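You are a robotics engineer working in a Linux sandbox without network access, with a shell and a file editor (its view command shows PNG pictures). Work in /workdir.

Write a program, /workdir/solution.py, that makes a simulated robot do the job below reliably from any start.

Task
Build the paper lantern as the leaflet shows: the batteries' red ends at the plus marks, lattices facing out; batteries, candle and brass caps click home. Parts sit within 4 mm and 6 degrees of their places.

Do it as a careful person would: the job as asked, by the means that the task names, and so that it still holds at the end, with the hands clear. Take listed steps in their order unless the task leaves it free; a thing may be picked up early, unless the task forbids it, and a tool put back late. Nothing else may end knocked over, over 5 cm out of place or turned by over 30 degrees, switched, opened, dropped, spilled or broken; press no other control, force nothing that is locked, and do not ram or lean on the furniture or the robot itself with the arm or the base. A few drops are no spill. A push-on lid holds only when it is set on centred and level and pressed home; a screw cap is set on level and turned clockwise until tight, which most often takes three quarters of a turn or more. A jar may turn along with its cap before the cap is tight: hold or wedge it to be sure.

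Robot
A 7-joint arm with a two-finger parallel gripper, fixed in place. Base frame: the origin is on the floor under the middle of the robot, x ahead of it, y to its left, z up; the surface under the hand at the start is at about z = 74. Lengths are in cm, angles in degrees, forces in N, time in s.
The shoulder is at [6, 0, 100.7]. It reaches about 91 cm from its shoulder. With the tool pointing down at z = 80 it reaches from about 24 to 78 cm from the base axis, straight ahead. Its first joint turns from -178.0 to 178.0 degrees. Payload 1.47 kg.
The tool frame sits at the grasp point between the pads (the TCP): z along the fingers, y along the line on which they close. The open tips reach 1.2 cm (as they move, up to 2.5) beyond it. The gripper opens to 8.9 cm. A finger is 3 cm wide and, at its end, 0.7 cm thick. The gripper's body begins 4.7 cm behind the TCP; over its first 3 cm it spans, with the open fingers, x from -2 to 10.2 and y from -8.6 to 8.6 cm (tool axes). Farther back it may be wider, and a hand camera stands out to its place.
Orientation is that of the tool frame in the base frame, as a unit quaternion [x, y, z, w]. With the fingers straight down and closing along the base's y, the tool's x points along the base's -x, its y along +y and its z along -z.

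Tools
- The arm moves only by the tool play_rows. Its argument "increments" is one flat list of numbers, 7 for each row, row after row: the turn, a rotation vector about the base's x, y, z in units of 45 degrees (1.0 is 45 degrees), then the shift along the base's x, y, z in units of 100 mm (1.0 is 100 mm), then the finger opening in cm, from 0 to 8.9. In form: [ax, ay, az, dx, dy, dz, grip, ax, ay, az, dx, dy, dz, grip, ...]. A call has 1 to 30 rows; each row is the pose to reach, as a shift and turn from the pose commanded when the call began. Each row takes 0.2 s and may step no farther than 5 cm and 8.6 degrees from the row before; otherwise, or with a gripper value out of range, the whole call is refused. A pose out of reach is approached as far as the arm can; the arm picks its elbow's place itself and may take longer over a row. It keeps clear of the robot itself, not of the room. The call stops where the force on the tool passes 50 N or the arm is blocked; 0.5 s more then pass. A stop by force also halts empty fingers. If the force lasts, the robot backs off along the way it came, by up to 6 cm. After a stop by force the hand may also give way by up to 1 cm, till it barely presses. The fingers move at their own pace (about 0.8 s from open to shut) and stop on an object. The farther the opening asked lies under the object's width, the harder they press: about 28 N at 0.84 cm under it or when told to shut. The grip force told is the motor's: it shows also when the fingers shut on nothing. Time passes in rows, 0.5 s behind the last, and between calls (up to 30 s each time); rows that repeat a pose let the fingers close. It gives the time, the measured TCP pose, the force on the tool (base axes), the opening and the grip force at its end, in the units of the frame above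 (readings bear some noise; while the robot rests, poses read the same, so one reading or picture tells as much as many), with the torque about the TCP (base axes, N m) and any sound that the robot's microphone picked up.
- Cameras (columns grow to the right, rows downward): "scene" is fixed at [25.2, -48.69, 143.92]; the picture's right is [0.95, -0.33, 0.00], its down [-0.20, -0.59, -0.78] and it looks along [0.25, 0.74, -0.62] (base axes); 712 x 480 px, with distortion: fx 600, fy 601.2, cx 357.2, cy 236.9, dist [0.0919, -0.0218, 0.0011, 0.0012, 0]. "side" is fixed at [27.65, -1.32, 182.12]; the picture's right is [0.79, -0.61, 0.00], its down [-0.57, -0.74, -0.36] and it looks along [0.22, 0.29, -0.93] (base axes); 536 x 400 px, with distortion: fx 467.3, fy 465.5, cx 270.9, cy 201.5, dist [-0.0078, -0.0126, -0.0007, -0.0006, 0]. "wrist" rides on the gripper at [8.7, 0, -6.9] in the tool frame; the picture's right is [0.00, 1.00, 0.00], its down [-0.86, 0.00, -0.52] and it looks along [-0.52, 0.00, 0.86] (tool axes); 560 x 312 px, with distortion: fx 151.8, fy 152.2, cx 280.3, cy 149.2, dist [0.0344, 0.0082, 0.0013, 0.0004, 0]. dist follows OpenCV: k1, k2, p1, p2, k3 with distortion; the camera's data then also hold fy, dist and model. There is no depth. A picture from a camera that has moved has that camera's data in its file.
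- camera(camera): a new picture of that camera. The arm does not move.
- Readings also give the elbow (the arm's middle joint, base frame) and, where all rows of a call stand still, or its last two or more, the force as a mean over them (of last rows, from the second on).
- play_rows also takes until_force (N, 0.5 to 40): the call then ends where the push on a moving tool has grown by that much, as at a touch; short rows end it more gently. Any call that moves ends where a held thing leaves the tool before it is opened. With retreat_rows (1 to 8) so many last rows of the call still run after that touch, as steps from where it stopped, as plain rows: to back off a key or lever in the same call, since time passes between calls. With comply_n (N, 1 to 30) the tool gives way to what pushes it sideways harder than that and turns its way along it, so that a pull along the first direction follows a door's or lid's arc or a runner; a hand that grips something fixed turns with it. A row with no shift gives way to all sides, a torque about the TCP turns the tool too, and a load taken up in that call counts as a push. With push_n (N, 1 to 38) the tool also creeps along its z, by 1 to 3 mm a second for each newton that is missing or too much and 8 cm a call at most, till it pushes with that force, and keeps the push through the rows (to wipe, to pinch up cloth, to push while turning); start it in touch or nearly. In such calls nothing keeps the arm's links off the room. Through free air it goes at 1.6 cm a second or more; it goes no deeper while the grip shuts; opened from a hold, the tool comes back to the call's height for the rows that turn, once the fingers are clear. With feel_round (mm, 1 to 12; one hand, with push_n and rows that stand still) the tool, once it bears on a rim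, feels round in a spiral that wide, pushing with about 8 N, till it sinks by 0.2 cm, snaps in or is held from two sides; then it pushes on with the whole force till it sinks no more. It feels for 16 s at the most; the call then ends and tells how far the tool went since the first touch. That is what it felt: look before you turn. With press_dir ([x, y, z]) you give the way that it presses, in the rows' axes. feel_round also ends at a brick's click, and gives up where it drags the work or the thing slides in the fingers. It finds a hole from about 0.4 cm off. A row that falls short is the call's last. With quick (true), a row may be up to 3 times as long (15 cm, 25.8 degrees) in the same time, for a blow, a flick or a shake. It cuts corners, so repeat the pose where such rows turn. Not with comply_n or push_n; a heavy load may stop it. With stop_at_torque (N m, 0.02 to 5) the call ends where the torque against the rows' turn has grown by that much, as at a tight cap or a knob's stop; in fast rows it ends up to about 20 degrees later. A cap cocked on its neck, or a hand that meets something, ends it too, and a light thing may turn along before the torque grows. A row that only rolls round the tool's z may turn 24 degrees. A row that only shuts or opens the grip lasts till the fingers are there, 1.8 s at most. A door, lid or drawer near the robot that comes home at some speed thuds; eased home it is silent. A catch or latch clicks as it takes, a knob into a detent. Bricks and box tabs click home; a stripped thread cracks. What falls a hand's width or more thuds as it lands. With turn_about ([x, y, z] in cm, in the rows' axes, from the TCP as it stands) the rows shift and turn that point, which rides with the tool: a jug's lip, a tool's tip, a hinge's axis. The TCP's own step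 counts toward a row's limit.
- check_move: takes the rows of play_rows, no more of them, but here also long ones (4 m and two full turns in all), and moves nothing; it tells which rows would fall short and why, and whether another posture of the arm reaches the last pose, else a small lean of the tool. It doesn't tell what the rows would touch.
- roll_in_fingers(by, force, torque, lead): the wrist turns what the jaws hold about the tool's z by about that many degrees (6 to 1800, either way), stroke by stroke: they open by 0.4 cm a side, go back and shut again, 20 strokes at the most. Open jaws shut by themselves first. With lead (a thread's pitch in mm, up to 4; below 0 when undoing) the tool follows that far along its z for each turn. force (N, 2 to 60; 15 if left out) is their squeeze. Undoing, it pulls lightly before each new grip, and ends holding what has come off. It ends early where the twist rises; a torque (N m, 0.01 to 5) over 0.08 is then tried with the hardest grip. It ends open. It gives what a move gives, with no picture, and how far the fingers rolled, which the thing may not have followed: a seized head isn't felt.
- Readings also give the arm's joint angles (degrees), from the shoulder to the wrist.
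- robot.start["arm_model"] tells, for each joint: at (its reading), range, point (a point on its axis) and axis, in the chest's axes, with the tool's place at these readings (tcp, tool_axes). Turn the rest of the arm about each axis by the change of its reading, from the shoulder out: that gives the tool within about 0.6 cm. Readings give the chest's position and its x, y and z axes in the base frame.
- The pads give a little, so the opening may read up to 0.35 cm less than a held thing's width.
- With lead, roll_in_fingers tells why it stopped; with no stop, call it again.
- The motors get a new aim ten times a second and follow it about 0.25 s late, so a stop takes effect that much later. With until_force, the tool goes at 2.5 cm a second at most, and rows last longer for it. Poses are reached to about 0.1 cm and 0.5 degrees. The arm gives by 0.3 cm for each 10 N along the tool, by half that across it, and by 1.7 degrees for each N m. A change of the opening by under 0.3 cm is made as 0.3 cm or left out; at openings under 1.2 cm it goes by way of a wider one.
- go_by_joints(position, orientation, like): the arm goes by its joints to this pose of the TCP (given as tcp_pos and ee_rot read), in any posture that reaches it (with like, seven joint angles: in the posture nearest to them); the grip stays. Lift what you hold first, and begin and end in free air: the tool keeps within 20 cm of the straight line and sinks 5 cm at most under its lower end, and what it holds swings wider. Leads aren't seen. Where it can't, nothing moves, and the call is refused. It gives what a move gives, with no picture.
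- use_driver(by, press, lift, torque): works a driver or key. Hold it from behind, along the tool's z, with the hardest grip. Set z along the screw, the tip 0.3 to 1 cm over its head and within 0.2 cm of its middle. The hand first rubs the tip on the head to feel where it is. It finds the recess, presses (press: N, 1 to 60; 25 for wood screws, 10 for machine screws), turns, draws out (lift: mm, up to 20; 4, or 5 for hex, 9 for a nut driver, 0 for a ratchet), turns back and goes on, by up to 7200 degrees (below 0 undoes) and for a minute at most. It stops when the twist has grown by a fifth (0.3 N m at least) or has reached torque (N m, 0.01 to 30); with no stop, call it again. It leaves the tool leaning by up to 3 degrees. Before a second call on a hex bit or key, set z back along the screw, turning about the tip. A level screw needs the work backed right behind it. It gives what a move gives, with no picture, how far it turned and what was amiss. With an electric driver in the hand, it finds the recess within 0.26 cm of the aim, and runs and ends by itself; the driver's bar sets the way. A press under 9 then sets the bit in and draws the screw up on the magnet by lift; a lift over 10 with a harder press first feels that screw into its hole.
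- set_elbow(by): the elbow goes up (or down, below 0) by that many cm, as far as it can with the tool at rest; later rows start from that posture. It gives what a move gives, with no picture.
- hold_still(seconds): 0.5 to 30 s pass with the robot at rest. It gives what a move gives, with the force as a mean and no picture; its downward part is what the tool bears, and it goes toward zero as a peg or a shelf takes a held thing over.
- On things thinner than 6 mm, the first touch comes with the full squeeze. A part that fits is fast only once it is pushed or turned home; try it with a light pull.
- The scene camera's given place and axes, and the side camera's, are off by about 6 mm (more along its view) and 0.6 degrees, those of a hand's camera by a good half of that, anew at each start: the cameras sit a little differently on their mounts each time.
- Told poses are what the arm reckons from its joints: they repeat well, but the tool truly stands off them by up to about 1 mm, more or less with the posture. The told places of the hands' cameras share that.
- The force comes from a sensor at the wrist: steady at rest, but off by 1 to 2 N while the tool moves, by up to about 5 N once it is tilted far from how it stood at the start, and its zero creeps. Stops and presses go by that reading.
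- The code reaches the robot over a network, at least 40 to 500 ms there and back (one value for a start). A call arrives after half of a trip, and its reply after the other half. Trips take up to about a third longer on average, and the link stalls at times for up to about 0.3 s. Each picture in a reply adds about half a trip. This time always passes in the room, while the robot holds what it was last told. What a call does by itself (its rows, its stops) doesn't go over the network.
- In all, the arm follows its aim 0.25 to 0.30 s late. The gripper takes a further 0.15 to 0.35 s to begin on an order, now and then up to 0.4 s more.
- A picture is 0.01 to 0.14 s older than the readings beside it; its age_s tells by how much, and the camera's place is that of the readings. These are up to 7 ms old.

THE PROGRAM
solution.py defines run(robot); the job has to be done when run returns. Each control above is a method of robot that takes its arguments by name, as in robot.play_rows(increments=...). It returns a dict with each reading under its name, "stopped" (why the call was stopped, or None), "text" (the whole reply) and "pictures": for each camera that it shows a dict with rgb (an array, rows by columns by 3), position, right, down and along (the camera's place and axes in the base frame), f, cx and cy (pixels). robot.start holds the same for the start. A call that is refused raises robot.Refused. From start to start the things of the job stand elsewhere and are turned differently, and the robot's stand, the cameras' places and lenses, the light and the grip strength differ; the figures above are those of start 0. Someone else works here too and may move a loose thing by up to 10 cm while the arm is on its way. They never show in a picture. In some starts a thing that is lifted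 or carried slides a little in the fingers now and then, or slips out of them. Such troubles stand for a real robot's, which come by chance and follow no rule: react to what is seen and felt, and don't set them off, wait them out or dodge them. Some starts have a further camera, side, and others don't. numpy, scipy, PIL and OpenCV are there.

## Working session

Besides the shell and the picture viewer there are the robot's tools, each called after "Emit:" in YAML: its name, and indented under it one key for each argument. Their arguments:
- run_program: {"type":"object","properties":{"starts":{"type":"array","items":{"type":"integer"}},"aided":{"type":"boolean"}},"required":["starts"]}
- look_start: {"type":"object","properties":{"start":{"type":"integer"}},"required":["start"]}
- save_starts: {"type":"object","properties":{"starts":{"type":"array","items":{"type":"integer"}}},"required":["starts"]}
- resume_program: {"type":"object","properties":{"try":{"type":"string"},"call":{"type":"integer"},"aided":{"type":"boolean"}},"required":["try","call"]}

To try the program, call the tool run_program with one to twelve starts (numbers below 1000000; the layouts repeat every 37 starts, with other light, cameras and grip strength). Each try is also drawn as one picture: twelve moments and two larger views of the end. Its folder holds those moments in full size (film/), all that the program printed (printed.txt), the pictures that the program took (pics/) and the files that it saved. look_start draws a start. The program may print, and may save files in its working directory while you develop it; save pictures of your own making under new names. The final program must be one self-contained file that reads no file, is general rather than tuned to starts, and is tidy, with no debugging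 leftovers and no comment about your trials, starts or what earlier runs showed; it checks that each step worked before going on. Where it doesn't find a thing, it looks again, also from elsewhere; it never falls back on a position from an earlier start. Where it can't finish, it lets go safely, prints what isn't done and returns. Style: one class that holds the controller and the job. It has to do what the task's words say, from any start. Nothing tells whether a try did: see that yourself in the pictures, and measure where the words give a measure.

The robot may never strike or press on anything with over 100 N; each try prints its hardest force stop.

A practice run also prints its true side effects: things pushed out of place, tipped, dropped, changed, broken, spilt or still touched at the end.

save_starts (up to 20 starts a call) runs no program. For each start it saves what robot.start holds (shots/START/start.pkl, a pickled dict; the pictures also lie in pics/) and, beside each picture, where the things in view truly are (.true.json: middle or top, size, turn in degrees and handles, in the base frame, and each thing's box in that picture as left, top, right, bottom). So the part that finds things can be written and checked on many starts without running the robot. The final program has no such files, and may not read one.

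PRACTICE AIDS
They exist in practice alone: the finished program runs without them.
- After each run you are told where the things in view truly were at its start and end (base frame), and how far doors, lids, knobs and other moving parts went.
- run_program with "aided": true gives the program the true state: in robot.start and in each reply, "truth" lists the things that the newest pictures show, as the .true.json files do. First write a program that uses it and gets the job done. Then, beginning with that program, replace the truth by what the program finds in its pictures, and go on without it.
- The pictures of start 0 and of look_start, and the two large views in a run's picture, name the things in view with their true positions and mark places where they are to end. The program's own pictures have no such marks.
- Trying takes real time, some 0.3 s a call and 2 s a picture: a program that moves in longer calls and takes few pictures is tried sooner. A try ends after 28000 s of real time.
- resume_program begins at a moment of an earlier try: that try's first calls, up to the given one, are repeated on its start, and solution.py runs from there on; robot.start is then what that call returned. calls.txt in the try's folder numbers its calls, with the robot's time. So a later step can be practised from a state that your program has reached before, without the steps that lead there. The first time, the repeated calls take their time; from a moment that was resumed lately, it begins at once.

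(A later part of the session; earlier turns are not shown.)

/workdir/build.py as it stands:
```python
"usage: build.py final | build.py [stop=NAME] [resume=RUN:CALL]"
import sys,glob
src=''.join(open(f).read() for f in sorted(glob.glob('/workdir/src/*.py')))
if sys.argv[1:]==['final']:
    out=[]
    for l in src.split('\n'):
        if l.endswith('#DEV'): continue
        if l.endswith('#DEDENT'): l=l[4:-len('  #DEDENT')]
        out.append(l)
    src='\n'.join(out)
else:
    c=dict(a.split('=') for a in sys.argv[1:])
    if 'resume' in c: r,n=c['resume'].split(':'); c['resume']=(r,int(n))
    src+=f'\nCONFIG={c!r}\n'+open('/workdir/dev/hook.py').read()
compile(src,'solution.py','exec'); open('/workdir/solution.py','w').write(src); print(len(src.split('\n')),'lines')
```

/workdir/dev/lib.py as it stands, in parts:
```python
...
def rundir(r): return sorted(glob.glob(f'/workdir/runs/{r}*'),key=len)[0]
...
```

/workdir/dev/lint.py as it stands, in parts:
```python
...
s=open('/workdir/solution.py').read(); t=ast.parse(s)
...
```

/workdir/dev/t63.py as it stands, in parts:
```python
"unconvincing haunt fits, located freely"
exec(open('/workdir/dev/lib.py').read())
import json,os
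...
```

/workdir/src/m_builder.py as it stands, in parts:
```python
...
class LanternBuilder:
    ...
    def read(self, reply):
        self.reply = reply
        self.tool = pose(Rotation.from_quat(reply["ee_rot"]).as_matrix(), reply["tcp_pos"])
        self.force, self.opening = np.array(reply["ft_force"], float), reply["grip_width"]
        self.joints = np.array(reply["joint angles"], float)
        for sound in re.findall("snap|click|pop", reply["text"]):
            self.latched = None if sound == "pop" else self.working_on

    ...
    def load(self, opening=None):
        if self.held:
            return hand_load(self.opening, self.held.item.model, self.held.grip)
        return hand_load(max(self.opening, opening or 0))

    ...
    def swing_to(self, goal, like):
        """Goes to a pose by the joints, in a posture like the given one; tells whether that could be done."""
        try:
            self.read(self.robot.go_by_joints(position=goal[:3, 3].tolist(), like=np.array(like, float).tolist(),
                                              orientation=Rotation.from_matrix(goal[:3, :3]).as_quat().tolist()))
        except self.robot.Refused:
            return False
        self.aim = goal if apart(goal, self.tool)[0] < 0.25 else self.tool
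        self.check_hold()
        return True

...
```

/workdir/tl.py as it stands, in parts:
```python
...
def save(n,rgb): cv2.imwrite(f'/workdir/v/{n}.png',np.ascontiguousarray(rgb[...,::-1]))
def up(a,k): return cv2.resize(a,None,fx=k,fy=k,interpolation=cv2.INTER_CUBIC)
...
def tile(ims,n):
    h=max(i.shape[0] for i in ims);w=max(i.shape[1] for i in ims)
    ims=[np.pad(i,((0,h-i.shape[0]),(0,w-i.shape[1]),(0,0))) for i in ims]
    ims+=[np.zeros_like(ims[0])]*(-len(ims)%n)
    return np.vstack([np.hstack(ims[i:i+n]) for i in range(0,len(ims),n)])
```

```bash
cd /workdir && python dev/drops2.py 038 2>&1 | cut -c1-170
```

```text
41 93 battery toPl 12 [[[50.2, -3.2, 74.7], 23.0, 4]] OK 29 0 []
41 363 rail toPl 24 [[[40.1, -14.5, 94.8], -88.0, 0]] OK 24 0 []
41 400 rail toPl 10 [[[46.8, -34.2, 75.4], 89.0, 180]] FAIL 8 ['there is no way to take a ']
42 135 candle toPl 0 [] .. 0 []
42 542 roof toPl 0 [[[43.8, -13.6, 91.7], -177.0, 0]] FAIL 0 []
43 133 candle toPl 15 [] OK 64 0 []
43 416 rail toPl 6 [[[46.5, -4.7, 82.3], -73.0, 76]] FAIL 8 ['a rail could not be made o']
44 131 candle toPl 0 [] OK 27 0 []
44 351 rail toPl 15 [[[40.6, 26.3, 74.6], 24.0, 0]] OK 28 0 []
44 392 rail toPl 23 [[[48.9, 18.3, 75.8], -40.0, 90]] OK 46 0 []
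44 477 rail toPl 2 [[[45.0, 40.3, 90.9], 19.0, 178]] OK 44 0 []
44 645 roof toPl 0 [[[42.9, 41.5, 91.7], 137.0, 0]] FAIL 0 []
48 88 battery toPl 21 [[[47.0, -18.3, 75.5], 90.0, 162]] FAIL 8 ['a battery was not found ag']
49 138 candle toPl 0 [] .. 0 []
49 166 post toPl 13 [[[55.0, 37.1, 82.1], -95.0, 0]] OK 31 0 []
49 393 rail toPl 17 [[[48.8, 24.6, 76.8], 4.0, 80]] OK 72 1 ['a rail was not found again']
49 802 rail toPl 24 [[[36.1, 35.7, 93.8], 113.0, 179]] OK 29 0 []
49 895 cap toPl 17 [] OK 65 0 []
49 983 cap toPl 46 [] OK 28 0 []
49 1034 cap toPl 5 [] OK 35 0 []
51 337 rail toPl 15 [[[40.4, -7.7, 75.0], 15.0, 24]] .. 0 []
51 378 rail toPl 8 [[[53.3, -8.1, 75.4], -25.0, 8]] OK 135 0 []
51 757 cap toPl 8 [] OK 26 0 []
52 168 post toPl 17 [[[52.9, 39.9, 75.0], -177.0, 90]] OK 49 0 []
52 619 roof toPl 14 [[[15.1, 43.4, 77.0], -80.0, 143]] FAIL 8 ['a roof was not found again']
53 120 candle toPl 3 [] OK 47 0 []
53 187 post toPl 13 [[[52.2, 28.9, 82.9], -57.0, 0]] OK 36 0 []
53 235 post toPl 13 [[[51.9, 30.4, 83.0], 81.0, 0]] OK 35 0 []
53 422 rail toPl 26 [[[35.5, 29.2, 94.8], -43.0, 0]] OK 24 0 []
53 478 rail toPl 6 [[[35.2, 37.8, 90.3], 47.0, 164]] OK 30 0 []
53 542 cap toPl 8 [] OK 59 0 []
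53 709 roof toPl 25 [[[16.9, 44.7, 78.0], 85.0, 8]] OK 27 0 []
54 158 candle toPl 10 [] OK 27 0 []
54 241 post toPl 32 [[[49.3, -2.9, 87.9], -153.0, 0]] OK 21 0 []
54 273 post toPl 32 [[[49.3, -42.4, 83.0], -78.0, 0]] OK 36 0 []
54 427 rail toPl 14 [[[38.8, -23.3, 75.3], -89.0, 5]] OK 24 0 []
55 42 battery toPl 15 [[[44.9, -16.9, 74.7], 6.0, 4]] OK 27 0 []
55 137 candle toPl 0 [] .. 0 []
55 457 cap toPl 31 [] OK 19 0 []
55 578 roof toPl 0 [[[42.3, -2.4, 91.7], -125.0, 0]] FAIL 0 []
56 403 rail toPl 21 [[[50.9, 21.0, 75.4], -34.0, 0]] OK 27 0 []
56 463 rail toPl 18 [[[50.7, 25.5, 75.9], -2.0, 172]] OK 35 0 []
```

```bash
cd /workdir && for s in 41 48 52 54; do echo == $s; n=$(grep ' dropping ' runs/038_start$s/log.txt | tail -1 | cut -d' ' -f1); awk -v n=$n '$1>=n' runs/038_start$s/log.txt | grep -v -e '---' -e resync -e MISHAP | cut -c1-165 | head -n 9; done
```

```text
== 41
400 747s dropping rail 8 13 [ 47.86 -23.84  96.63] 10
400 747s TROUBLE a rail slipped out of the fingers
404 751s found #130 rail s0.84 c1.00 n739 at[ 46.81 -34.2   75.39] err[ 0.01 -0.   -0.01] yaw0 t180
408 757s locate #131 rail s0.89 c1.00 n848 at[ 46.75 -34.2   75.33] err[-0.05  0.   -0.07] yaw0 t180  new 0.91 alone 0.91 0.3 up -1.00 [-0.06  0.01 -0.06]
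408 757s TROUBLE there is no way to take a rail
412 766s locate #132 rail s0.82 c1.00 n1020 at[ 49.17 -35.39  75.39] err[-0.03  0.01 -0.01] yaw-0 t180  new 0.82 alone 0.81 0.2 up -1.00 [ 0.24  0.02 -0.01]
412 766s MAKING ROOM rail rail
416 789s locate #133 rail s0.80 c1.00 n857 at[ 46.75 -34.19  75.37] err[-0.05  0.01 -0.03] yaw0 t180  new 0.90 alone 0.88 0.6 up -1.00 [0.   0.01 0.03]
416 789s TROUBLE there is no way to take a rail
== 48
88 183s dropping battery 21 37 [ 51.21 -17.09  95.64] 21
88 183s TROUBLE a battery slipped out of the fingers
98 203s haunt #35 battery s0.22 c0.16 n202 at[ 51.57 -17.52  76.65] err[4.57 0.78 1.15] yaw-39 t162 1.6
138 264s TROUBLE a battery was not found again
149 294s haunt #36 battery s0.26 c0.04 n194 at[ 52.06 -17.58  78.66] err[5.06 0.72 3.16] yaw-42 t162 2.04
183 345s TROUBLE a battery was not found again
194 373s haunt #37 battery s0.23 c0.15 n199 at[ 51.98 -17.66  77.34] err[4.98 0.64 1.84] yaw-29 t162 1.14
234 431s TROUBLE a battery was not found again
245 460s haunt #38 battery s0.27 c0.07 n196 at[ 52.11 -17.65  78.83] err[5.11 0.65 3.33] yaw-41 t162 2.2
== 52
619 1390s dropping roof 8 16 [26.45 44.45 98.51] 14
619 1390s TROUBLE a roof slipped out of the fingers
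630 1409s haunt #190 roof s0.15 c0.11 n808 at[26.98 44.84 92.62] err[11.88  1.44 15.62] yaw11 t143 1.09
671 1476s TROUBLE a roof was not found again
681 1498s haunt #191 roof s0.15 c0.09 n914 at[25.84 45.28 92.  ] err[10.74  1.88 15.  ] yaw11 t143 1.48
715 1554s TROUBLE a roof was not found again
727 1579s haunt #192 roof s0.18 c0.12 n819 at[27.3  43.38 92.57] err[12.2  -0.02 15.57] yaw-1 t143 3.06
771 1653s TROUBLE a roof was not found again
781 1675s haunt #193 roof s0.17 c0.23 n845 at[27.38 43.66 93.26] err[12.28  0.26 16.26] yaw-2 t143 3.29
== 54
427 981s dropping rail 6 11 [ 38.75 -22.98  92.84] 14
427 981s TROUBLE a rail slipped out of the fingers
431 986s found #132 rail s0.69 c1.00 n856 at[ 38.79 -23.3   75.26] err[-0.01 -0.   -0.04] yaw-0 t5
435 994s locate #133 rail s0.68 c0.99 n1118 at[ 38.81 -23.31  75.25] err[ 0.01 -0.01 -0.05] yaw-1 t5  new 0.61 alone 0.68 0.6 up 1.00 [ 0.02 -0.01 -0.01]
435 994s plan rail ('lower rails', 0) cost 2.0 open 3.8 gap 0.60 tilt 10/15 [ -0.56   0.     2.08   0.   165.     0.  ]
437 997s locate #134 rail s0.67 c0.98 n1603 at[ 38.8  -23.32  75.25] err[ 0.   -0.02 -0.05] yaw-0 t5  new 0.68 alone 0.71 0.2 up 1.00 [-0.01 -0.01  0.  ]
442 1008s hold #135 rail s0.69 c0.97 n503 at[ 38.71 -23.3   78.9 ] err[ 0.01  0.1  -0.1 ] yaw-1 t5 [-0.09  0.06 -0.49] | alt 0.69 n502 [-0.09  0.08 -0.5 ] 1.99
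444 1012s hold #136 rail s0.69 c0.98 n502 at[ 41.34 -13.75  94.83] err[-0.06  0.05 -0.07] yaw0 t0 [ 0.03 -0.02  0.15] | alt 0.70 n502 [ 0.03 -0.03  0.17] 1.99
444 1012s plinth #137 plinth s0.57 c0.48 n2867 at[ 46.72 -10.89  75.94] err[-0.08  0.01 -0.06] yaw0 t0 1 [ 0.    0.02 -0.03] 0.2
```

```bash
cd /workdir && cp -r src src_039 && python build.py final && python dev/lint.py; cp solution.py final_039.py; grep -c "DEV\|_Drop\|open(" solution.py; grep -n "^class " solution.py; python -c "
import importlib.util as u; s=u.spec_from_file_location('s','solution.py'); m=u.module_from_spec(s); s.loader.exec_module(m); print('ok',callable(m.run))"
```

```text
2317 lines
unused def __init__
single kw return_index; single kw borderMode; single kw endpoint; single kw reverse; single kw borderType; single kw orientation; single kw flags; 
fields never read ['plain', 'spacing']
0
1525:class LanternBuilder:
ok True
```

Emit:
run_program:
  starts: [105,106,107,108,109,110,111,112,113,114]

```text
start 105: the program ran to its end; ended at 1178 s after 558 calls; force stops 0; side effects: none; picture: runs/039_start105/film.png
truly, at the start (base frame, cm): lantern plinth middle [35.9, -0.5, 76.0], turned 68.0 degrees; grooved post middle [48.3, -17.5, 83.0], turned -90.0 degrees; grooved post middle [48.3, -24.0, 83.0], turned -90.0 degrees; grooved post middle [48.2, -30.5, 83.0], turned -90.0 degrees; grooved post middle [48.2, -37.0, 83.0], turned -90.0 degrees; cream lattice panel middle [40.9, 37.4, 80.7], turned -91.0 degrees; red lattice panel middle [40.7, 23.0, 80.7], turned -91.0 degrees; cream lattice panel middle [47.9, 37.3, 80.7], turned -91.0 degrees; red lattice panel middle [47.7, 22.9, 80.7], turned -91.0 degrees; top rail middle [25.4, -22.5,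 75.4], turned 78.0 degrees; top rail middle [32.9, -21.7, 75.4], turned -90.0 degrees; top rail middle [37.9, -21.8, 75.4], turned -90.0 degrees; top rail middle [42.9, -21.8, 75.4], turned -90.0 degrees; lantern roof middle [28.4, 21.5, 77.1], turned -54.0 degrees; lantern battery middle [24.2, -43.8, 74.7], turned 169.0 degrees; lantern battery middle [33.5, -36.9, 75.9], turned -90.0 degrees
truly, at the end (base frame, cm): lantern plinth middle [35.9, -0.5, 76.0], turned 68.0 degrees; grooved post middle [43.7, 3.0, 83.1], turned 158.0 degrees; grooved post middle [39.3, -8.2, 83.1], turned 69.0 degrees; grooved post middle [32.5, 7.4, 83.1], turned -111.0 degrees; grooved post middle [28.1, -3.8, 83.1], turned -21.0 degrees; cream lattice panel middle [41.5, -2.6, 82.7], turned 69.0 degrees; red lattice panel middle [33.7, -6.0, 82.7], turned -21.0 degrees; cream lattice panel middle [30.4, 1.8, 82.7], turned -111.0 degrees; red lattice panel middle [38.2, 5.2, 82.7], turned 158.0 degrees; top rail middle [30.4, 1.8, 89.4], turned -112.0 degrees; top rail middle [41.5, -2.6, 89.4], turned 69.0 degrees; top rail middle [33.8, -6.0, 89.4], turned -21.0 degrees; top rail middle [38.1, 5.2, 89.4], turned -21.0 degrees; lantern roof middle [36.0, -0.4, 91.7], turned -112.0 degrees; lantern battery middle [32.7, 0.8, 77.9], turned 68.0 degrees; lantern battery middle [39.1, -1.6, 77.9], turned 68.0 degrees
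The lantern is built.

start 106: the program ran to its end; ended at 995 s after 548 calls; force stops 0; side effects: none; picture: runs/039_start106/film.png
truly, at the start (base frame, cm): lantern plinth middle [48.2, 3.3, 76.0], turned 95.0 degrees; grooved post middle [54.8, -14.6, 83.0], turned -89.0 degrees; grooved post middle [54.8, -21.1, 83.0], turned -89.0 degrees; grooved post middle [54.9, -27.6, 83.0], turned -89.0 degrees; grooved post middle [55.0, -34.1, 83.0], turned -89.0 degrees; cream lattice panel middle [46.3, 43.7, 80.7], turned -90.0 degrees; red lattice panel middle [46.3, 29.3, 80.7], turned -90.0 degrees; cream lattice panel middle [53.3, 43.7, 80.7], turned -90.0 degrees; red lattice panel middle [53.3, 29.3, 80.7], turned -90.0 degrees; top rail middle [34.4, -19.1, 75.4], turned -89.0 degrees; top rail middle [39.4, -19.0, 75.4], turned -89.0 degrees; top rail middle [44.4, -19.0, 75.4], turned -89.0 degrees; top rail middle [49.4, -18.9, 75.4], turned -89.0 degrees; lantern roof middle [35.8, 29.5, 77.1], turned -90.0 degrees; lantern battery middle [39.4, -40.1, 75.2], turned 99.0 degrees; lantern battery middle [27.9, -29.5, 74.7], turned 99.0 degrees
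truly, at the end (base frame, cm): lantern plinth middle [48.2, 3.3, 76.0], turned 95.0 degrees; grooved post middle [53.7, 9.8, 83.1], turned -176.0 degrees; grooved post middle [54.6, -2.2, 83.1], turned 95.0 degrees; grooved post middle [42.7, -3.1, 83.0], turned 5.0 degrees; grooved post middle [41.7, 8.8, 83.0], turned -86.0 degrees; cream lattice panel middle [42.2, 2.9, 82.7], turned -86.0 degrees; red lattice panel middle [48.7, -2.7, 82.7], turned 5.0 degrees; cream lattice panel middle [54.2, 3.8, 82.7], turned 94.0 degrees; red lattice panel middle [47.8, 9.3, 82.7], turned -176.0 degrees; top rail middle [42.2, 2.9, 89.4], turned -86.0 degrees; top rail middle [54.1, 3.8, 89.4], turned -85.0 degrees; top rail middle [47.7, 9.3, 89.4], turned 4.0 degrees; top rail middle [48.6, -2.7, 89.4], turned 4.0 degrees; lantern roof middle [48.1, 3.4, 91.7], turned -175.0 degrees; lantern battery middle [51.6, 3.6, 77.9], turned 95.0 degrees; lantern battery middle [44.8, 3.1, 77.9], turned 95.0 degrees
The lantern is built.

start 107: the program ran to its end; ended at 1187 s after 618 calls; force stops 0; side effects: none; picture: runs/039_start107/film.png
truly, at the start (base frame, cm): lantern plinth middle [39.5, 44.0, 76.0], turned -69.0 degrees; grooved post middle [61.1, 28.0, 83.0], turned -38.0 degrees; grooved post middle [66.2, 24.0, 83.0], turned -38.0 degrees; grooved post middle [71.4, 20.0, 83.0], turned -38.0 degrees; grooved post middle [76.5, 16.0, 83.0], turned -38.0 degrees; cream lattice panel middle [12.4, 67.2, 80.7], turned -45.0 degrees; red lattice panel middle [22.6, 57.0, 80.7], turned -45.0 degrees; cream lattice panel middle [17.4, 72.1, 80.7], turned -45.0 degrees; red lattice panel middle [27.6, 62.0, 80.7], turned -45.0 degrees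; top rail middle [52.0, 9.2, 75.4], turned -38.0 degrees; top rail middle [55.1, 13.1, 75.4], turned -38.0 degrees; top rail middle [58.1, 17.1, 75.4], turned -38.0 degrees; top rail middle [61.2, 21.1, 75.4], turned -38.0 degrees; lantern roof middle [18.6, 48.7, 77.1], turned -45.0 degrees; lantern battery middle [63.2, -0.8, 75.7], turned 55.0 degrees; lantern battery middle [85.1, 10.6, 74.7], turned -80.0 degrees
truly, at the end (base frame, cm): lantern plinth middle [39.5, 44.0, 76.0], turned -69.0 degrees; grooved post middle [47.3, 40.5, 83.0], turned 111.0 degrees; grooved post middle [31.8, 47.5, 83.0], turned -69.0 degrees; grooved post middle [36.0, 36.3, 83.0], turned 21.0 degrees; grooved post middle [43.0, 51.7, 83.0], turned -160.0 degrees; cream lattice panel middle [45.1, 46.1, 82.7], turned 111.0 degrees; red lattice panel middle [41.6, 38.4, 82.7], turned 21.0 degrees; cream lattice panel middle [33.9, 41.9, 82.7], turned -70.0 degrees; red lattice panel middle [37.5, 49.6, 82.7], turned -160.0 degrees; top rail middle [33.9, 42.0, 89.4], turned 111.0 degrees; top rail middle [45.2, 46.1, 89.4], turned 111.0 degrees; top rail middle [41.6, 38.4, 89.4], turned 20.0 degrees; top rail middle [37.4, 49.6, 89.4], turned 20.0 degrees; lantern roof middle [39.5, 44.0, 91.7], turned -69.0 degrees; lantern battery middle [42.7, 45.2, 77.9], turned -69.0 degrees; lantern battery middle [36.3, 42.9, 77.9], turned -69.0 degrees
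The lantern is built.

start 108: the program ran to its end; ended at 1161 s after 540 calls; force stops 0; side effects: none; picture: runs/039_start108/film.png
truly, at the start (base frame, cm): lantern plinth middle [44.3, 27.6, 76.0], turned 175.0 degrees; grooved post middle [64.6, 20.6, 83.0], turned -47.0 degrees; grooved post middle [69.1, 15.9, 83.0], turned -47.0 degrees; grooved post middle [73.5, 11.1, 83.0], turned -47.0 degrees; grooved post middle [78.0, 6.4, 83.0], turned -47.0 degrees; cream lattice panel middle [19.9, 63.7, 80.7], turned -48.0 degrees; red lattice panel middle [29.7, 53.1, 80.7], turned -48.0 degrees; cream lattice panel middle [25.1, 68.4, 80.7], turned -48.0 degrees; red lattice panel middle [34.8, 57.8, 80.7], turned -48.0 degrees; top rail middle [52.7, 3.5, 75.4], turned -47.0 degrees; top rail middle [56.4, 6.9, 75.4], turned -47.0 degrees; top rail middle [60.0, 10.3, 75.4], turned -47.0 degrees; top rail middle [63.6, 13.8, 75.4], turned -47.0 degrees; lantern roof middle [17.6, 47.2, 77.1], turned -92.0 degrees; lantern battery middle [68.6, -9.4, 75.4], turned 119.0 degrees; lantern battery middle [66.1, 1.0, 75.5], turned 28.0 degrees
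truly, at the end (base frame, cm): lantern plinth middle [44.3, 27.6, 76.0], turned 175.0 degrees; grooved post middle [50.8, 33.2, 83.0], turned 175.0 degrees; grooved post middle [49.8, 21.2, 83.0], turned 86.0 degrees; grooved post middle [38.8, 34.1, 83.0], turned -94.0 degrees; grooved post middle [37.8, 22.2, 83.0], turned -5.0 degrees; cream lattice panel middle [43.9, 21.7, 82.7], turned -5.0 degrees; red lattice panel middle [50.3, 27.2, 82.7], turned 85.0 degrees; cream lattice panel middle [44.9, 33.7, 82.7], turned 175.0 degrees; red lattice panel middle [38.3, 28.2, 82.7], turned -95.0 degrees; top rail middle [43.8, 21.7, 89.4], turned -5.0 degrees; top rail middle [44.8, 33.6, 89.4], turned -5.0 degrees; top rail middle [38.3, 28.1, 89.4], turned 85.0 degrees; top rail middle [50.3, 27.2, 89.4], turned 85.0 degrees; lantern roof middle [17.6, 47.2, 77.1], turned -92.0 degrees; lantern battery middle [44.1, 24.2, 77.9], turned 175.0 degrees; lantern battery middle [44.7, 31.0, 77.9], turned 175.0 degrees
Stopped: there is no way to take a cap
Not done: brass caps, roof

start 109: the program ran to its end; ended at 1171 s after 593 calls; force stops 0; side effects: none; picture: runs/039_start109/film.png
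truly, at the start (base frame, cm): lantern plinth middle [41.0, -5.1, 76.0], turned 9.0 degrees; grooved post middle [50.6, -22.3, 83.0], turned -83.0 degrees; grooved post middle [51.4, -28.7, 83.0], turned -83.0 degrees; grooved post middle [52.2, -35.2, 83.0], turned -83.0 degrees; grooved post middle [53.0, -41.6, 83.0], turned -83.0 degrees; cream lattice panel middle [45.7, 31.5, 80.7], turned -90.0 degrees; red lattice panel middle [45.8, 17.1, 80.7], turned -90.0 degrees; cream lattice panel middle [52.7, 31.5, 80.7], turned -90.0 degrees; red lattice panel middle [52.8, 17.1, 80.7], turned -90.0 degrees; top rail middle [30.5, -25.3, 75.4], turned -72.0 degrees; top rail middle [35.9, -28.5, 75.4], turned -83.0 degrees; top rail middle [40.8, -27.9, 75.4], turned -83.0 degrees; top rail middle [45.8, -27.2, 75.4], turned -83.0 degrees; lantern roof middle [38.2, 15.4, 77.1], turned -176.0 degrees; lantern battery middle [29.2, -46.4, 75.2], turned 3.0 degrees; lantern battery middle [37.8, -49.5, 74.7], turned 170.0 degrees
truly, at the end (base frame, cm): lantern plinth middle [41.0, -5.2, 76.0], turned 10.0 degrees; grooved post middle [48.0, -10.1, 83.0], turned 100.0 degrees; grooved post middle [46.0, 1.7, 83.1], turned -170.0 degrees; grooved post middle [36.1, -12.2, 83.0], turned 10.0 degrees; grooved post middle [34.1, -0.3, 83.1], turned -81.0 degrees; cream lattice panel middle [42.1, -11.1, 82.7], turned 10.0 degrees; red lattice panel middle [35.1, -6.3, 82.7], turned -80.0 degrees; cream lattice panel middle [40.1, 0.7, 82.7], turned -170.0 degrees; red lattice panel middle [47.0, -4.3, 82.7], turned 99.0 degrees; top rail middle [40.1, 0.7, 89.4], turned 10.0 degrees; top rail middle [42.1, -11.1, 89.4], turned 10.0 degrees; top rail middle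 [35.2, -6.2, 89.4], turned -80.0 degrees; top rail middle [47.0, -4.2, 89.4], turned -80.0 degrees; lantern roof middle [41.1, -5.3, 91.7], turned -170.0 degrees; lantern battery middle [41.7, -8.5, 77.9], turned 10.0 degrees; lantern battery middle [40.6, -1.8, 77.9], turned 10.0 degrees
The lantern is built.

start 110: the program ran to its end; ended at 1298 s after 651 calls; force stops 0; side effects: none; picture: runs/039_start110/film.png
truly, at the start (base frame, cm): 
truly, at the end (base frame, cm): lantern plinth middle [37.2, 29.5, 76.0], turned 14.0 degrees; grooved post middle [41.7, 36.8, 83.1], turned -166.0 degrees; grooved post middle [44.5, 25.1, 83.1], turned 104.0 degrees; grooved post middle [30.0, 34.0, 83.1], turned -76.0 degrees; grooved post middle [32.8, 22.3, 83.0], turned 14.0 degrees; cream lattice panel middle [38.7, 23.7, 82.7], turned 14.0 degrees; red lattice panel middle [43.1, 30.9, 82.7], turned 104.0 degrees; cream lattice panel middle [35.9, 35.4, 82.7], turned -166.0 degrees; red lattice panel middle [31.4, 28.2, 82.7], turned -76.0 degrees; top rail middle [38.7, 23.7, 89.4], turned 14.0 degrees; top rail middle [35.8, 35.4, 89.4], turned 14.0 degrees; top rail middle [31.4, 28.1, 89.4], turned 104.0 degrees; top rail middle [43.0, 31.0, 89.4], turned 104.0 degrees; lantern roof middle [37.1, 29.4, 91.7], turned 14.0 degrees; lantern battery middle [36.5, 32.9, 77.9], turned 14.0 degrees; lantern battery middle [38.0, 26.2, 77.9], turned 14.0 degrees
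The lantern is built.

start 111: the program ran to its end; ended at 1115 s after 621 calls; force stops 0; side effects: none; picture: runs/039_start111/film.png
truly, at the start (base frame, cm): lantern plinth middle [39.7, 28.8, 76.0], turned 32.0 degrees; grooved post middle [63.9, 20.4, 83.0], turned -49.0 degrees; grooved post middle [68.2, 15.5, 83.0], turned -49.0 degrees; grooved post middle [72.5, 10.6, 83.0], turned -49.0 degrees; grooved post middle [76.7, 5.7, 83.0], turned -49.0 degrees; cream lattice panel middle [18.7, 55.3, 80.7], turned -45.0 degrees; red lattice panel middle [28.8, 45.0, 80.7], turned -45.0 degrees; cream lattice panel middle [23.7, 60.2, 80.7], turned -45.0 degrees; red lattice panel middle [33.8, 50.0, 80.7], turned -45.0 degrees; top rail middle [44.3, 2.5, 74.6], turned -55.0 degrees; top rail middle [49.5, 9.0, 75.4], turned 136.0 degrees; top rail middle [58.9, 10.4, 75.4], turned -49.0 degrees; top rail middle [62.7, 13.6, 75.4], turned -49.0 degrees; lantern roof middle [18.0, 38.7, 77.1], turned 127.0 degrees; lantern battery middle [66.1, -11.5, 75.2], turned 144.0 degrees; lantern battery middle [55.9, -3.1, 75.5], turned 8.0 degrees
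truly, at the end (base frame, cm): lantern plinth middle [39.7, 28.9, 76.0], turned 32.0 degrees; grooved post middle [41.6, 37.2, 83.0], turned -148.0 degrees; grooved post middle [48.0, 27.0, 83.1], turned 122.0 degrees; grooved post middle [37.8, 20.6, 83.1], turned 32.0 degrees; grooved post middle [31.4, 30.8, 83.0], turned -58.0 degrees; cream lattice panel middle [42.9, 23.9, 82.7], turned 32.0 degrees; red lattice panel middle [44.8, 32.1, 82.7], turned 122.0 degrees; cream lattice panel middle [36.5, 34.0, 82.7], turned -148.0 degrees; red lattice panel middle [34.6, 25.7, 82.7], turned -58.0 degrees; top rail middle [42.9, 23.8, 89.4], turned 32.0 degrees; top rail middle [36.5, 33.9, 89.4], turned -148.0 degrees; top rail middle [34.6, 25.6, 89.4], turned 122.0 degrees; top rail middle [44.7, 32.0, 89.4], turned 122.0 degrees; lantern roof middle [39.6, 28.8, 91.7], turned 122.0 degrees; lantern battery middle [41.6, 26.0, 77.9], turned 32.0 degrees; electric candle middle [39.7, 28.9, 79.9], turned 115.0 degrees
The lantern is built.

start 112: the program ran to its end; ended at 1056 s after 557 calls; force stops 0; side effects: none; picture: runs/039_start112/film.png
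truly, at the start (base frame, cm): lantern plinth middle [38.3, 30.5, 76.0], turned 33.0 degrees; grooved post middle [59.4, 25.2, 83.0], turned -42.0 degrees; grooved post middle [64.3, 20.9, 83.0], turned -42.0 degrees; grooved post middle [69.2, 16.6, 83.0], turned -42.0 degrees; grooved post middle [74.0, 12.3, 83.0], turned -42.0 degrees; cream lattice panel middle [16.0, 63.6, 80.7], turned -45.0 degrees; red lattice panel middle [26.1, 53.5, 80.7], turned -45.0 degrees; cream lattice panel middle [20.9, 68.6, 80.7], turned -45.0 degrees; red lattice panel middle [31.1, 58.4, 80.7], turned -45.0 degrees; top rail middle [49.1, 7.2, 75.4], turned -42.0 degrees; top rail middle [52.4, 10.9, 75.4], turned -42.0 degrees; top rail middle [55.7, 14.6, 75.4], turned -42.0 degrees; top rail middle [59.1, 18.4, 75.4], turned -42.0 degrees; lantern roof middle [18.6, 46.2, 77.1], turned -45.0 degrees; lantern battery middle [71.5, 5.1, 75.5], turned -16.0 degrees; lantern battery middle [67.6, -7.8, 74.7], turned 34.0 degrees
truly, at the end (base frame, cm): lantern plinth middle [38.4, 30.6, 76.0], turned 33.0 degrees; grooved post middle [40.2, 38.9, 83.1], turned -148.0 degrees; grooved post middle [46.7, 28.7, 83.0], turned 122.0 degrees; grooved post middle [36.5, 22.3, 83.0], turned 32.0 degrees; grooved post middle [30.1, 32.4, 83.1], turned -57.0 degrees; cream lattice panel middle [41.6, 25.6, 82.7], turned 33.0 degrees; red lattice panel middle [43.4, 33.8, 82.7], turned 122.0 degrees; cream lattice panel middle [35.2, 35.7, 82.7], turned -148.0 degrees; red lattice panel middle [33.3, 27.4, 82.7], turned -58.0 degrees; top rail middle [41.6, 25.5, 89.4], turned 32.0 degrees; top rail middle [35.2, 35.6, 89.4], turned 33.0 degrees; top rail middle [33.3, 27.3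, 89.4], turned 123.0 degrees; top rail middle [43.4, 33.8, 89.4], turned 123.0 degrees; lantern roof middle [38.3, 30.6, 91.7], turned -57.0 degrees; lantern battery middle [36.6, 33.5, 77.9], turned 33.0 degrees; lantern battery middle [40.3, 27.8, 77.9], turned 33.0 degrees
The lantern is built.

start 113: the program ran to its end; ended at 1043 s after 569 calls; force stops 0; side effects: none; picture: runs/039_start113/film.png
truly, at the start (base frame, cm): lantern plinth middle [36.8, -15.9, 76.0], turned 148.0 degrees; grooved post middle [44.9, -33.6, 83.0], turned -90.0 degrees; grooved post middle [44.9, -40.1, 83.0], turned -90.0 degrees; grooved post middle [44.9, -46.6, 83.0], turned -90.0 degrees; grooved post middle [44.8, -53.1, 83.0], turned -90.0 degrees; cream lattice panel middle [43.4, 21.7, 80.7], turned -89.0 degrees; red lattice panel middle [43.7, 7.3, 80.7], turned -89.0 degrees; cream lattice panel middle [50.4, 21.8, 80.7], turned -89.0 degrees; red lattice panel middle [50.7, 7.4, 80.7], turned -89.0 degrees; top rail middle [24.5, -37.9, 75.4], turned -90.0 degrees; top rail middle [29.5, -37.9, 75.4], turned -90.0 degrees; top rail middle [34.5, -37.9, 75.4], turned -90.0 degrees; top rail middle [39.5, -37.9, 75.4], turned -90.0 degrees; lantern roof middle [33.2, 7.3, 77.1], turned -89.0 degrees; lantern battery middle [25.1, -60.4, 74.7], turned -179.0 degrees; lantern battery middle [30.1, -53.1, 75.9], turned -90.0 degrees
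truly, at the end (base frame, cm): lantern plinth middle [36.8, -16.0, 76.0], turned 148.0 degrees; grooved post middle [38.8, -24.2, 83.0], turned 58.0 degrees; grooved post middle [45.1, -14.0, 83.0], turned 148.0 degrees; grooved post middle [28.6, -17.9, 83.1], turned -32.0 degrees; grooved post middle [34.9, -7.7, 83.0], turned -121.0 degrees; cream lattice panel middle [33.7, -21.1, 82.7], turned -32.0 degrees; red lattice panel middle [41.9, -19.2, 82.7], turned 59.0 degrees; cream lattice panel middle [40.0, -10.9, 82.7], turned 148.0 degrees; red lattice panel middle [31.7, -12.8, 82.7], turned -121.0 degrees; top rail middle [33.6, -21.0, 89.4], turned -32.0 degrees; top rail middle [40.0, -10.8, 89.4], turned -32.0 degrees; top rail middle [31.7, -12.8, 89.4], turned 58.0 degrees; top rail middle [41.9, -19.1, 89.4], turned 58.0 degrees; lantern roof middle [36.8, -15.8, 91.7], turned -122.0 degrees; lantern battery middle [38.7, -13.1, 77.9], turned 148.0 degrees; lantern battery middle [35.1, -18.9, 77.9], turned 148.0 degrees
The lantern is built.

start 114: the program ran to its end; ended at 1032 s after 573 calls; force stops 0; side effects: none; picture: runs/039_start114/film.png
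truly, at the start (base frame, cm): lantern plinth middle [53.0, 27.7, 76.0], turned 44.0 degrees; grooved post middle [72.6, 16.9, 83.0], turned -51.0 degrees; grooved post middle [76.6, 11.9, 83.0], turned -51.0 degrees; grooved post middle [80.7, 6.8, 83.0], turned -51.0 degrees; grooved post middle [84.8, 1.7, 83.0], turned -51.0 degrees; cream lattice panel middle [22.6, 57.8, 80.7], turned -49.0 degrees; red lattice panel middle [32.0, 46.9, 80.7], turned -49.0 degrees; cream lattice panel middle [27.9, 62.4, 80.7], turned -49.0 degrees; red lattice panel middle [37.3, 51.4, 80.7], turned -49.0 degrees; top rail middle [60.0, -4.7, 75.1], turned 130.0 degrees; top rail middle [63.2, 4.0, 75.4], turned -51.0 degrees; top rail middle [67.2, 7.1, 75.4], turned -51.0 degrees; top rail middle [71.1, 10.2, 75.4], turned -51.0 degrees; lantern roof middle [27.7, 32.3, 77.0], turned -26.0 degrees; lantern battery middle [72.3, -6.2, 75.9], turned 123.0 degrees; lantern battery middle [54.6, 9.8, 75.3], turned -47.0 degrees
truly, at the end (base frame, cm): lantern plinth middle [53.0, 27.7, 76.0], turned 44.0 degrees; grooved post middle [61.5, 27.6, 83.0], turned 134.0 degrees; grooved post middle [53.2, 36.2, 83.0], turned -136.0 degrees; grooved post middle [52.9, 19.2, 83.0], turned 44.0 degrees; grooved post middle [44.5, 27.8, 83.0], turned -46.0 degrees; cream lattice panel middle [57.2, 23.4, 82.7], turned 44.0 degrees; red lattice panel middle [48.7, 23.5, 82.7], turned -45.0 degrees; cream lattice panel middle [48.9, 32.0, 82.7], turned -136.0 degrees; red lattice panel middle [57.3, 31.9, 82.7], turned 134.0 degrees; top rail middle [48.8, 32.0, 89.4], turned -136.0 degrees; top rail middle [57.2, 23.4, 89.4], turned 44.0 degrees; top rail middle [48.7, 23.5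, 89.4], turned -46.0 degrees; top rail middle [57.3, 31.9, 89.4], turned -46.0 degrees; lantern roof middle [53.0, 27.6, 91.7], turned -46.0 degrees; lantern battery middle [55.4, 25.3, 77.9], turned 44.0 degrees; lantern battery middle [50.7, 30.2, 77.9], turned 44.0 degrees
The lantern is built.
```

```bash
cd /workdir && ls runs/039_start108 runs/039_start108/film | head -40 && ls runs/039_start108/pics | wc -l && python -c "
from PIL import Image; print(Image.open('/workdir/runs/039_start108/film.png').size)"; tail -n 45 runs/039_start108/calls.txt | cut -c1-110 | awk 'NR%3==0'
```

```text
runs/039_start108:
calls.txt
film
film.png
pics
printed.txt
solution.py

runs/039_start108/film:
00_0s.png
01_51s.png
02_108s.png
03_135s.png
04_193s.png
05_273s.png
06_384s.png
07_535s.png
08_740s.png
09_868s.png
10_1016s.png
11_1161s.png
308
(1280, 1000)
498 1055.0 s play_rows
501 1061.1 s play_rows
504 1065.0 s play_rows
507 1070.4 s play_rows
510 1075.2 s play_rows
513 1083.8 s play_rows
516 1091.5 s play_rows
519 1098.0 s camera
522 1109.1 s play_rows
525 1114.5 s camera
528 1125.3 s play_rows
531 1132.2 s camera
534 1143.3 s play_rows
537 1148.6 s camera
540 1161.3 s play_rows
```

View /workdir/runs/039_start108/film.png

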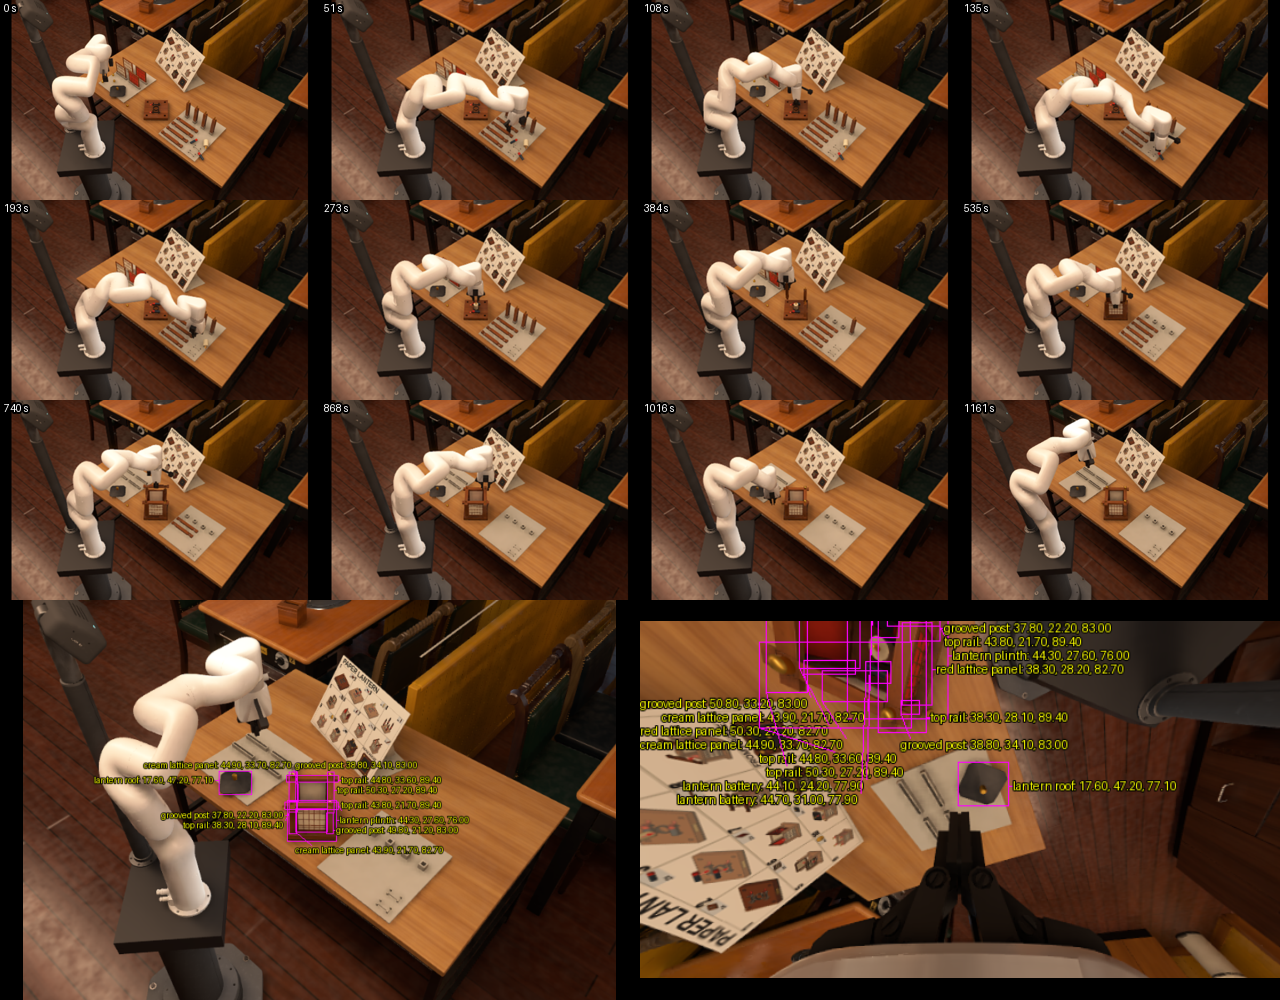

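```bash
cd /workdir && cat > dev/t65.py <<'EOF'
exec(open('/workdir/dev/lib.py').read())
fs=sorted(glob.glob(rundir(sys.argv[1])+'/pics/*wrist.png')); a,b,c=map(int,sys.argv[2:5]); ims=[]
for f in fs[a:b or None:c]:
    im=cv2.imread(f)[...,::-1].copy(); im=(255*(im/255)**.8).astype(np.uint8); p=_js.load(open(f[:-3]+'json'))
    cv2.putText(im,f.split('/')[-1][:3]+' '+str(np.round(p['position']).astype(int).tolist()),(3,16),0,.55,(255,255,255),2); ims.append(im)
save('t1',tile(ims,3))
EOF
python dev/t65.py 039_start108 -18 0 2
```

```text
(no output)
```

View /workdir/v/t1.png

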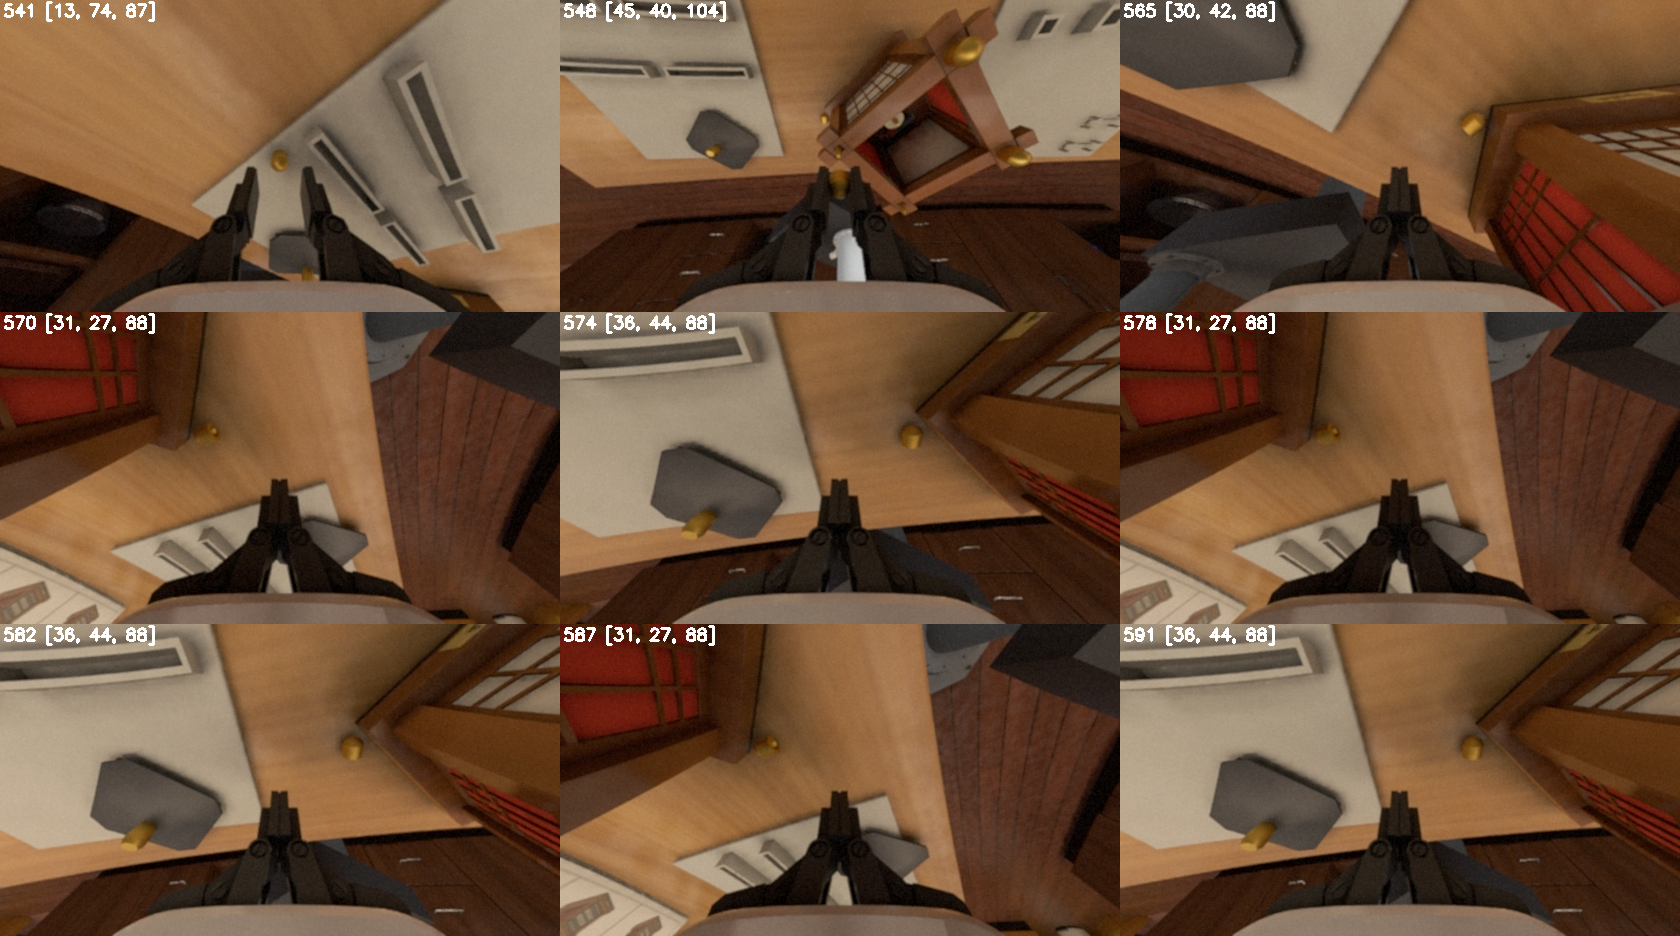

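```bash
cd /workdir && cat > dev/t66.py <<'EOF'
exec(open('/workdir/dev/lib.py').read())
fs=sorted(glob.glob(rundir(sys.argv[1])+'/pics/*wrist.png')); P=np.array(list(map(float,sys.argv[2:5]))); ims=[]; cand=[]
for f in fs:
    p=_js.load(open(f[:-3]+'json')); R=np.c_[p['right'],p['down'],p['along']]; l=R.T@(P-p['position'])
    if l[2]>5 and np.linalg.norm(l)<36 and abs(l[0]/l[2])<1.4 and -.8<l[1]/l[2]<.15: cand.append((f,l[:2]/l[2]*p['f']+(p['cx'],p['cy'])))
for f,c in [cand[int(k)] for k in np.linspace(0,len(cand)-1,12)]:
    im=cv2.imread(f)[...,::-1]; lo=np.clip(c-50,0,(460,212)).astype(int); a=up(im[lo[1]:lo[1]+100,lo[0]:lo[0]+100].copy(),2); cv2.putText(a,f.split('/')[-1][:3],(3,16),0,.55,(255,255,255),2); ims.append(a)
save('t1',tile(ims,6))
EOF
python dev/t66.py 039_start108 35.8 35.6 74.8
```

```text
(no output)
```

View /workdir/v/t1.png

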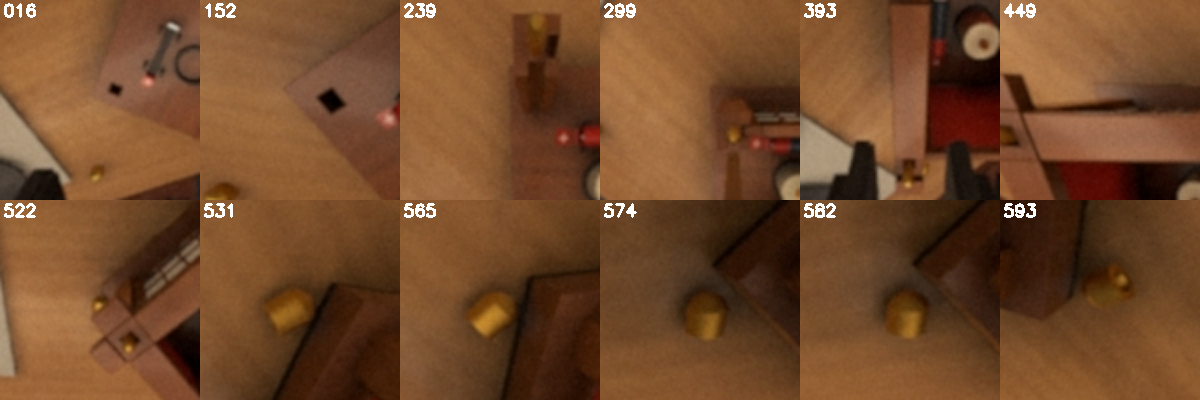

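```bash
cd /workdir && cat > dev/verify.py <<'EOF'
"per final run: batteries/candle view and the last views of the lantern"
exec(open('/workdir/dev/lib.py').read())
import re
def crop(f,P,half,size=250):
    p=_js.load(open(f[:-3]+'json')); R=np.c_[p['right'],p['down'],p['along']]; l=R.T@(P-p['position']); c=l[:2]/l[2]*p['f']+(p['cx'],p['cy']); h=int(min(150,half*p['f']/l[2]))
    im=cv2.imread(f)[...,::-1]; lo=np.clip(c-h,0,(560-2*h,312-2*h)).astype(int); a=cv2.resize(im[lo[1]:lo[1]+2*h,lo[0]:lo[0]+2*h],(size,size),interpolation=cv2.INTER_CUBIC)
    return (255*(a/max(120,np.percentile(a,99.5))).clip(0,1)**.8).astype(np.uint8)
ims=[]
for arg in sys.argv[2:]:
    s,x,y=arg.split(','); P=np.array([float(x),float(y),77]); d=rundir(f'{sys.argv[1]}_start{s}'); fs=sorted(glob.glob(d+'/pics/*wrist.png'),key=lambda f:int(f.split('/')[-1].split('_')[0]))
    cam=[np.array(_js.load(open(f[:-3]+'json'))['position']) for f in fs]
    over=[f for f,c in zip(fs,cam) if np.linalg.norm((c-P)[:2])<19 and 96<c[2]<104]
    early=[f for f in over if int(f.split('/')[-1].split('_')[0])>.3*int(fs[-1].split('/')[-1].split('_')[0])][0]
    a=crop(early,P,9); cv2.putText(a,s,(3,18),0,.6,(255,255,255),2)
    ims+=[a,crop(fs[-1],P+(0,0,12),12)]
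save('t1',tile(ims,6))
EOF
python dev/verify.py 039 105,35.9,-0.5 106,48.2,3.3 107,39.5,44 109,41,-5.2 110,37.2,29.5 111,39.7,28.9 112,38.4,30.6 113,36.8,-16 114,53,27.7
```

```text
(no output)
```

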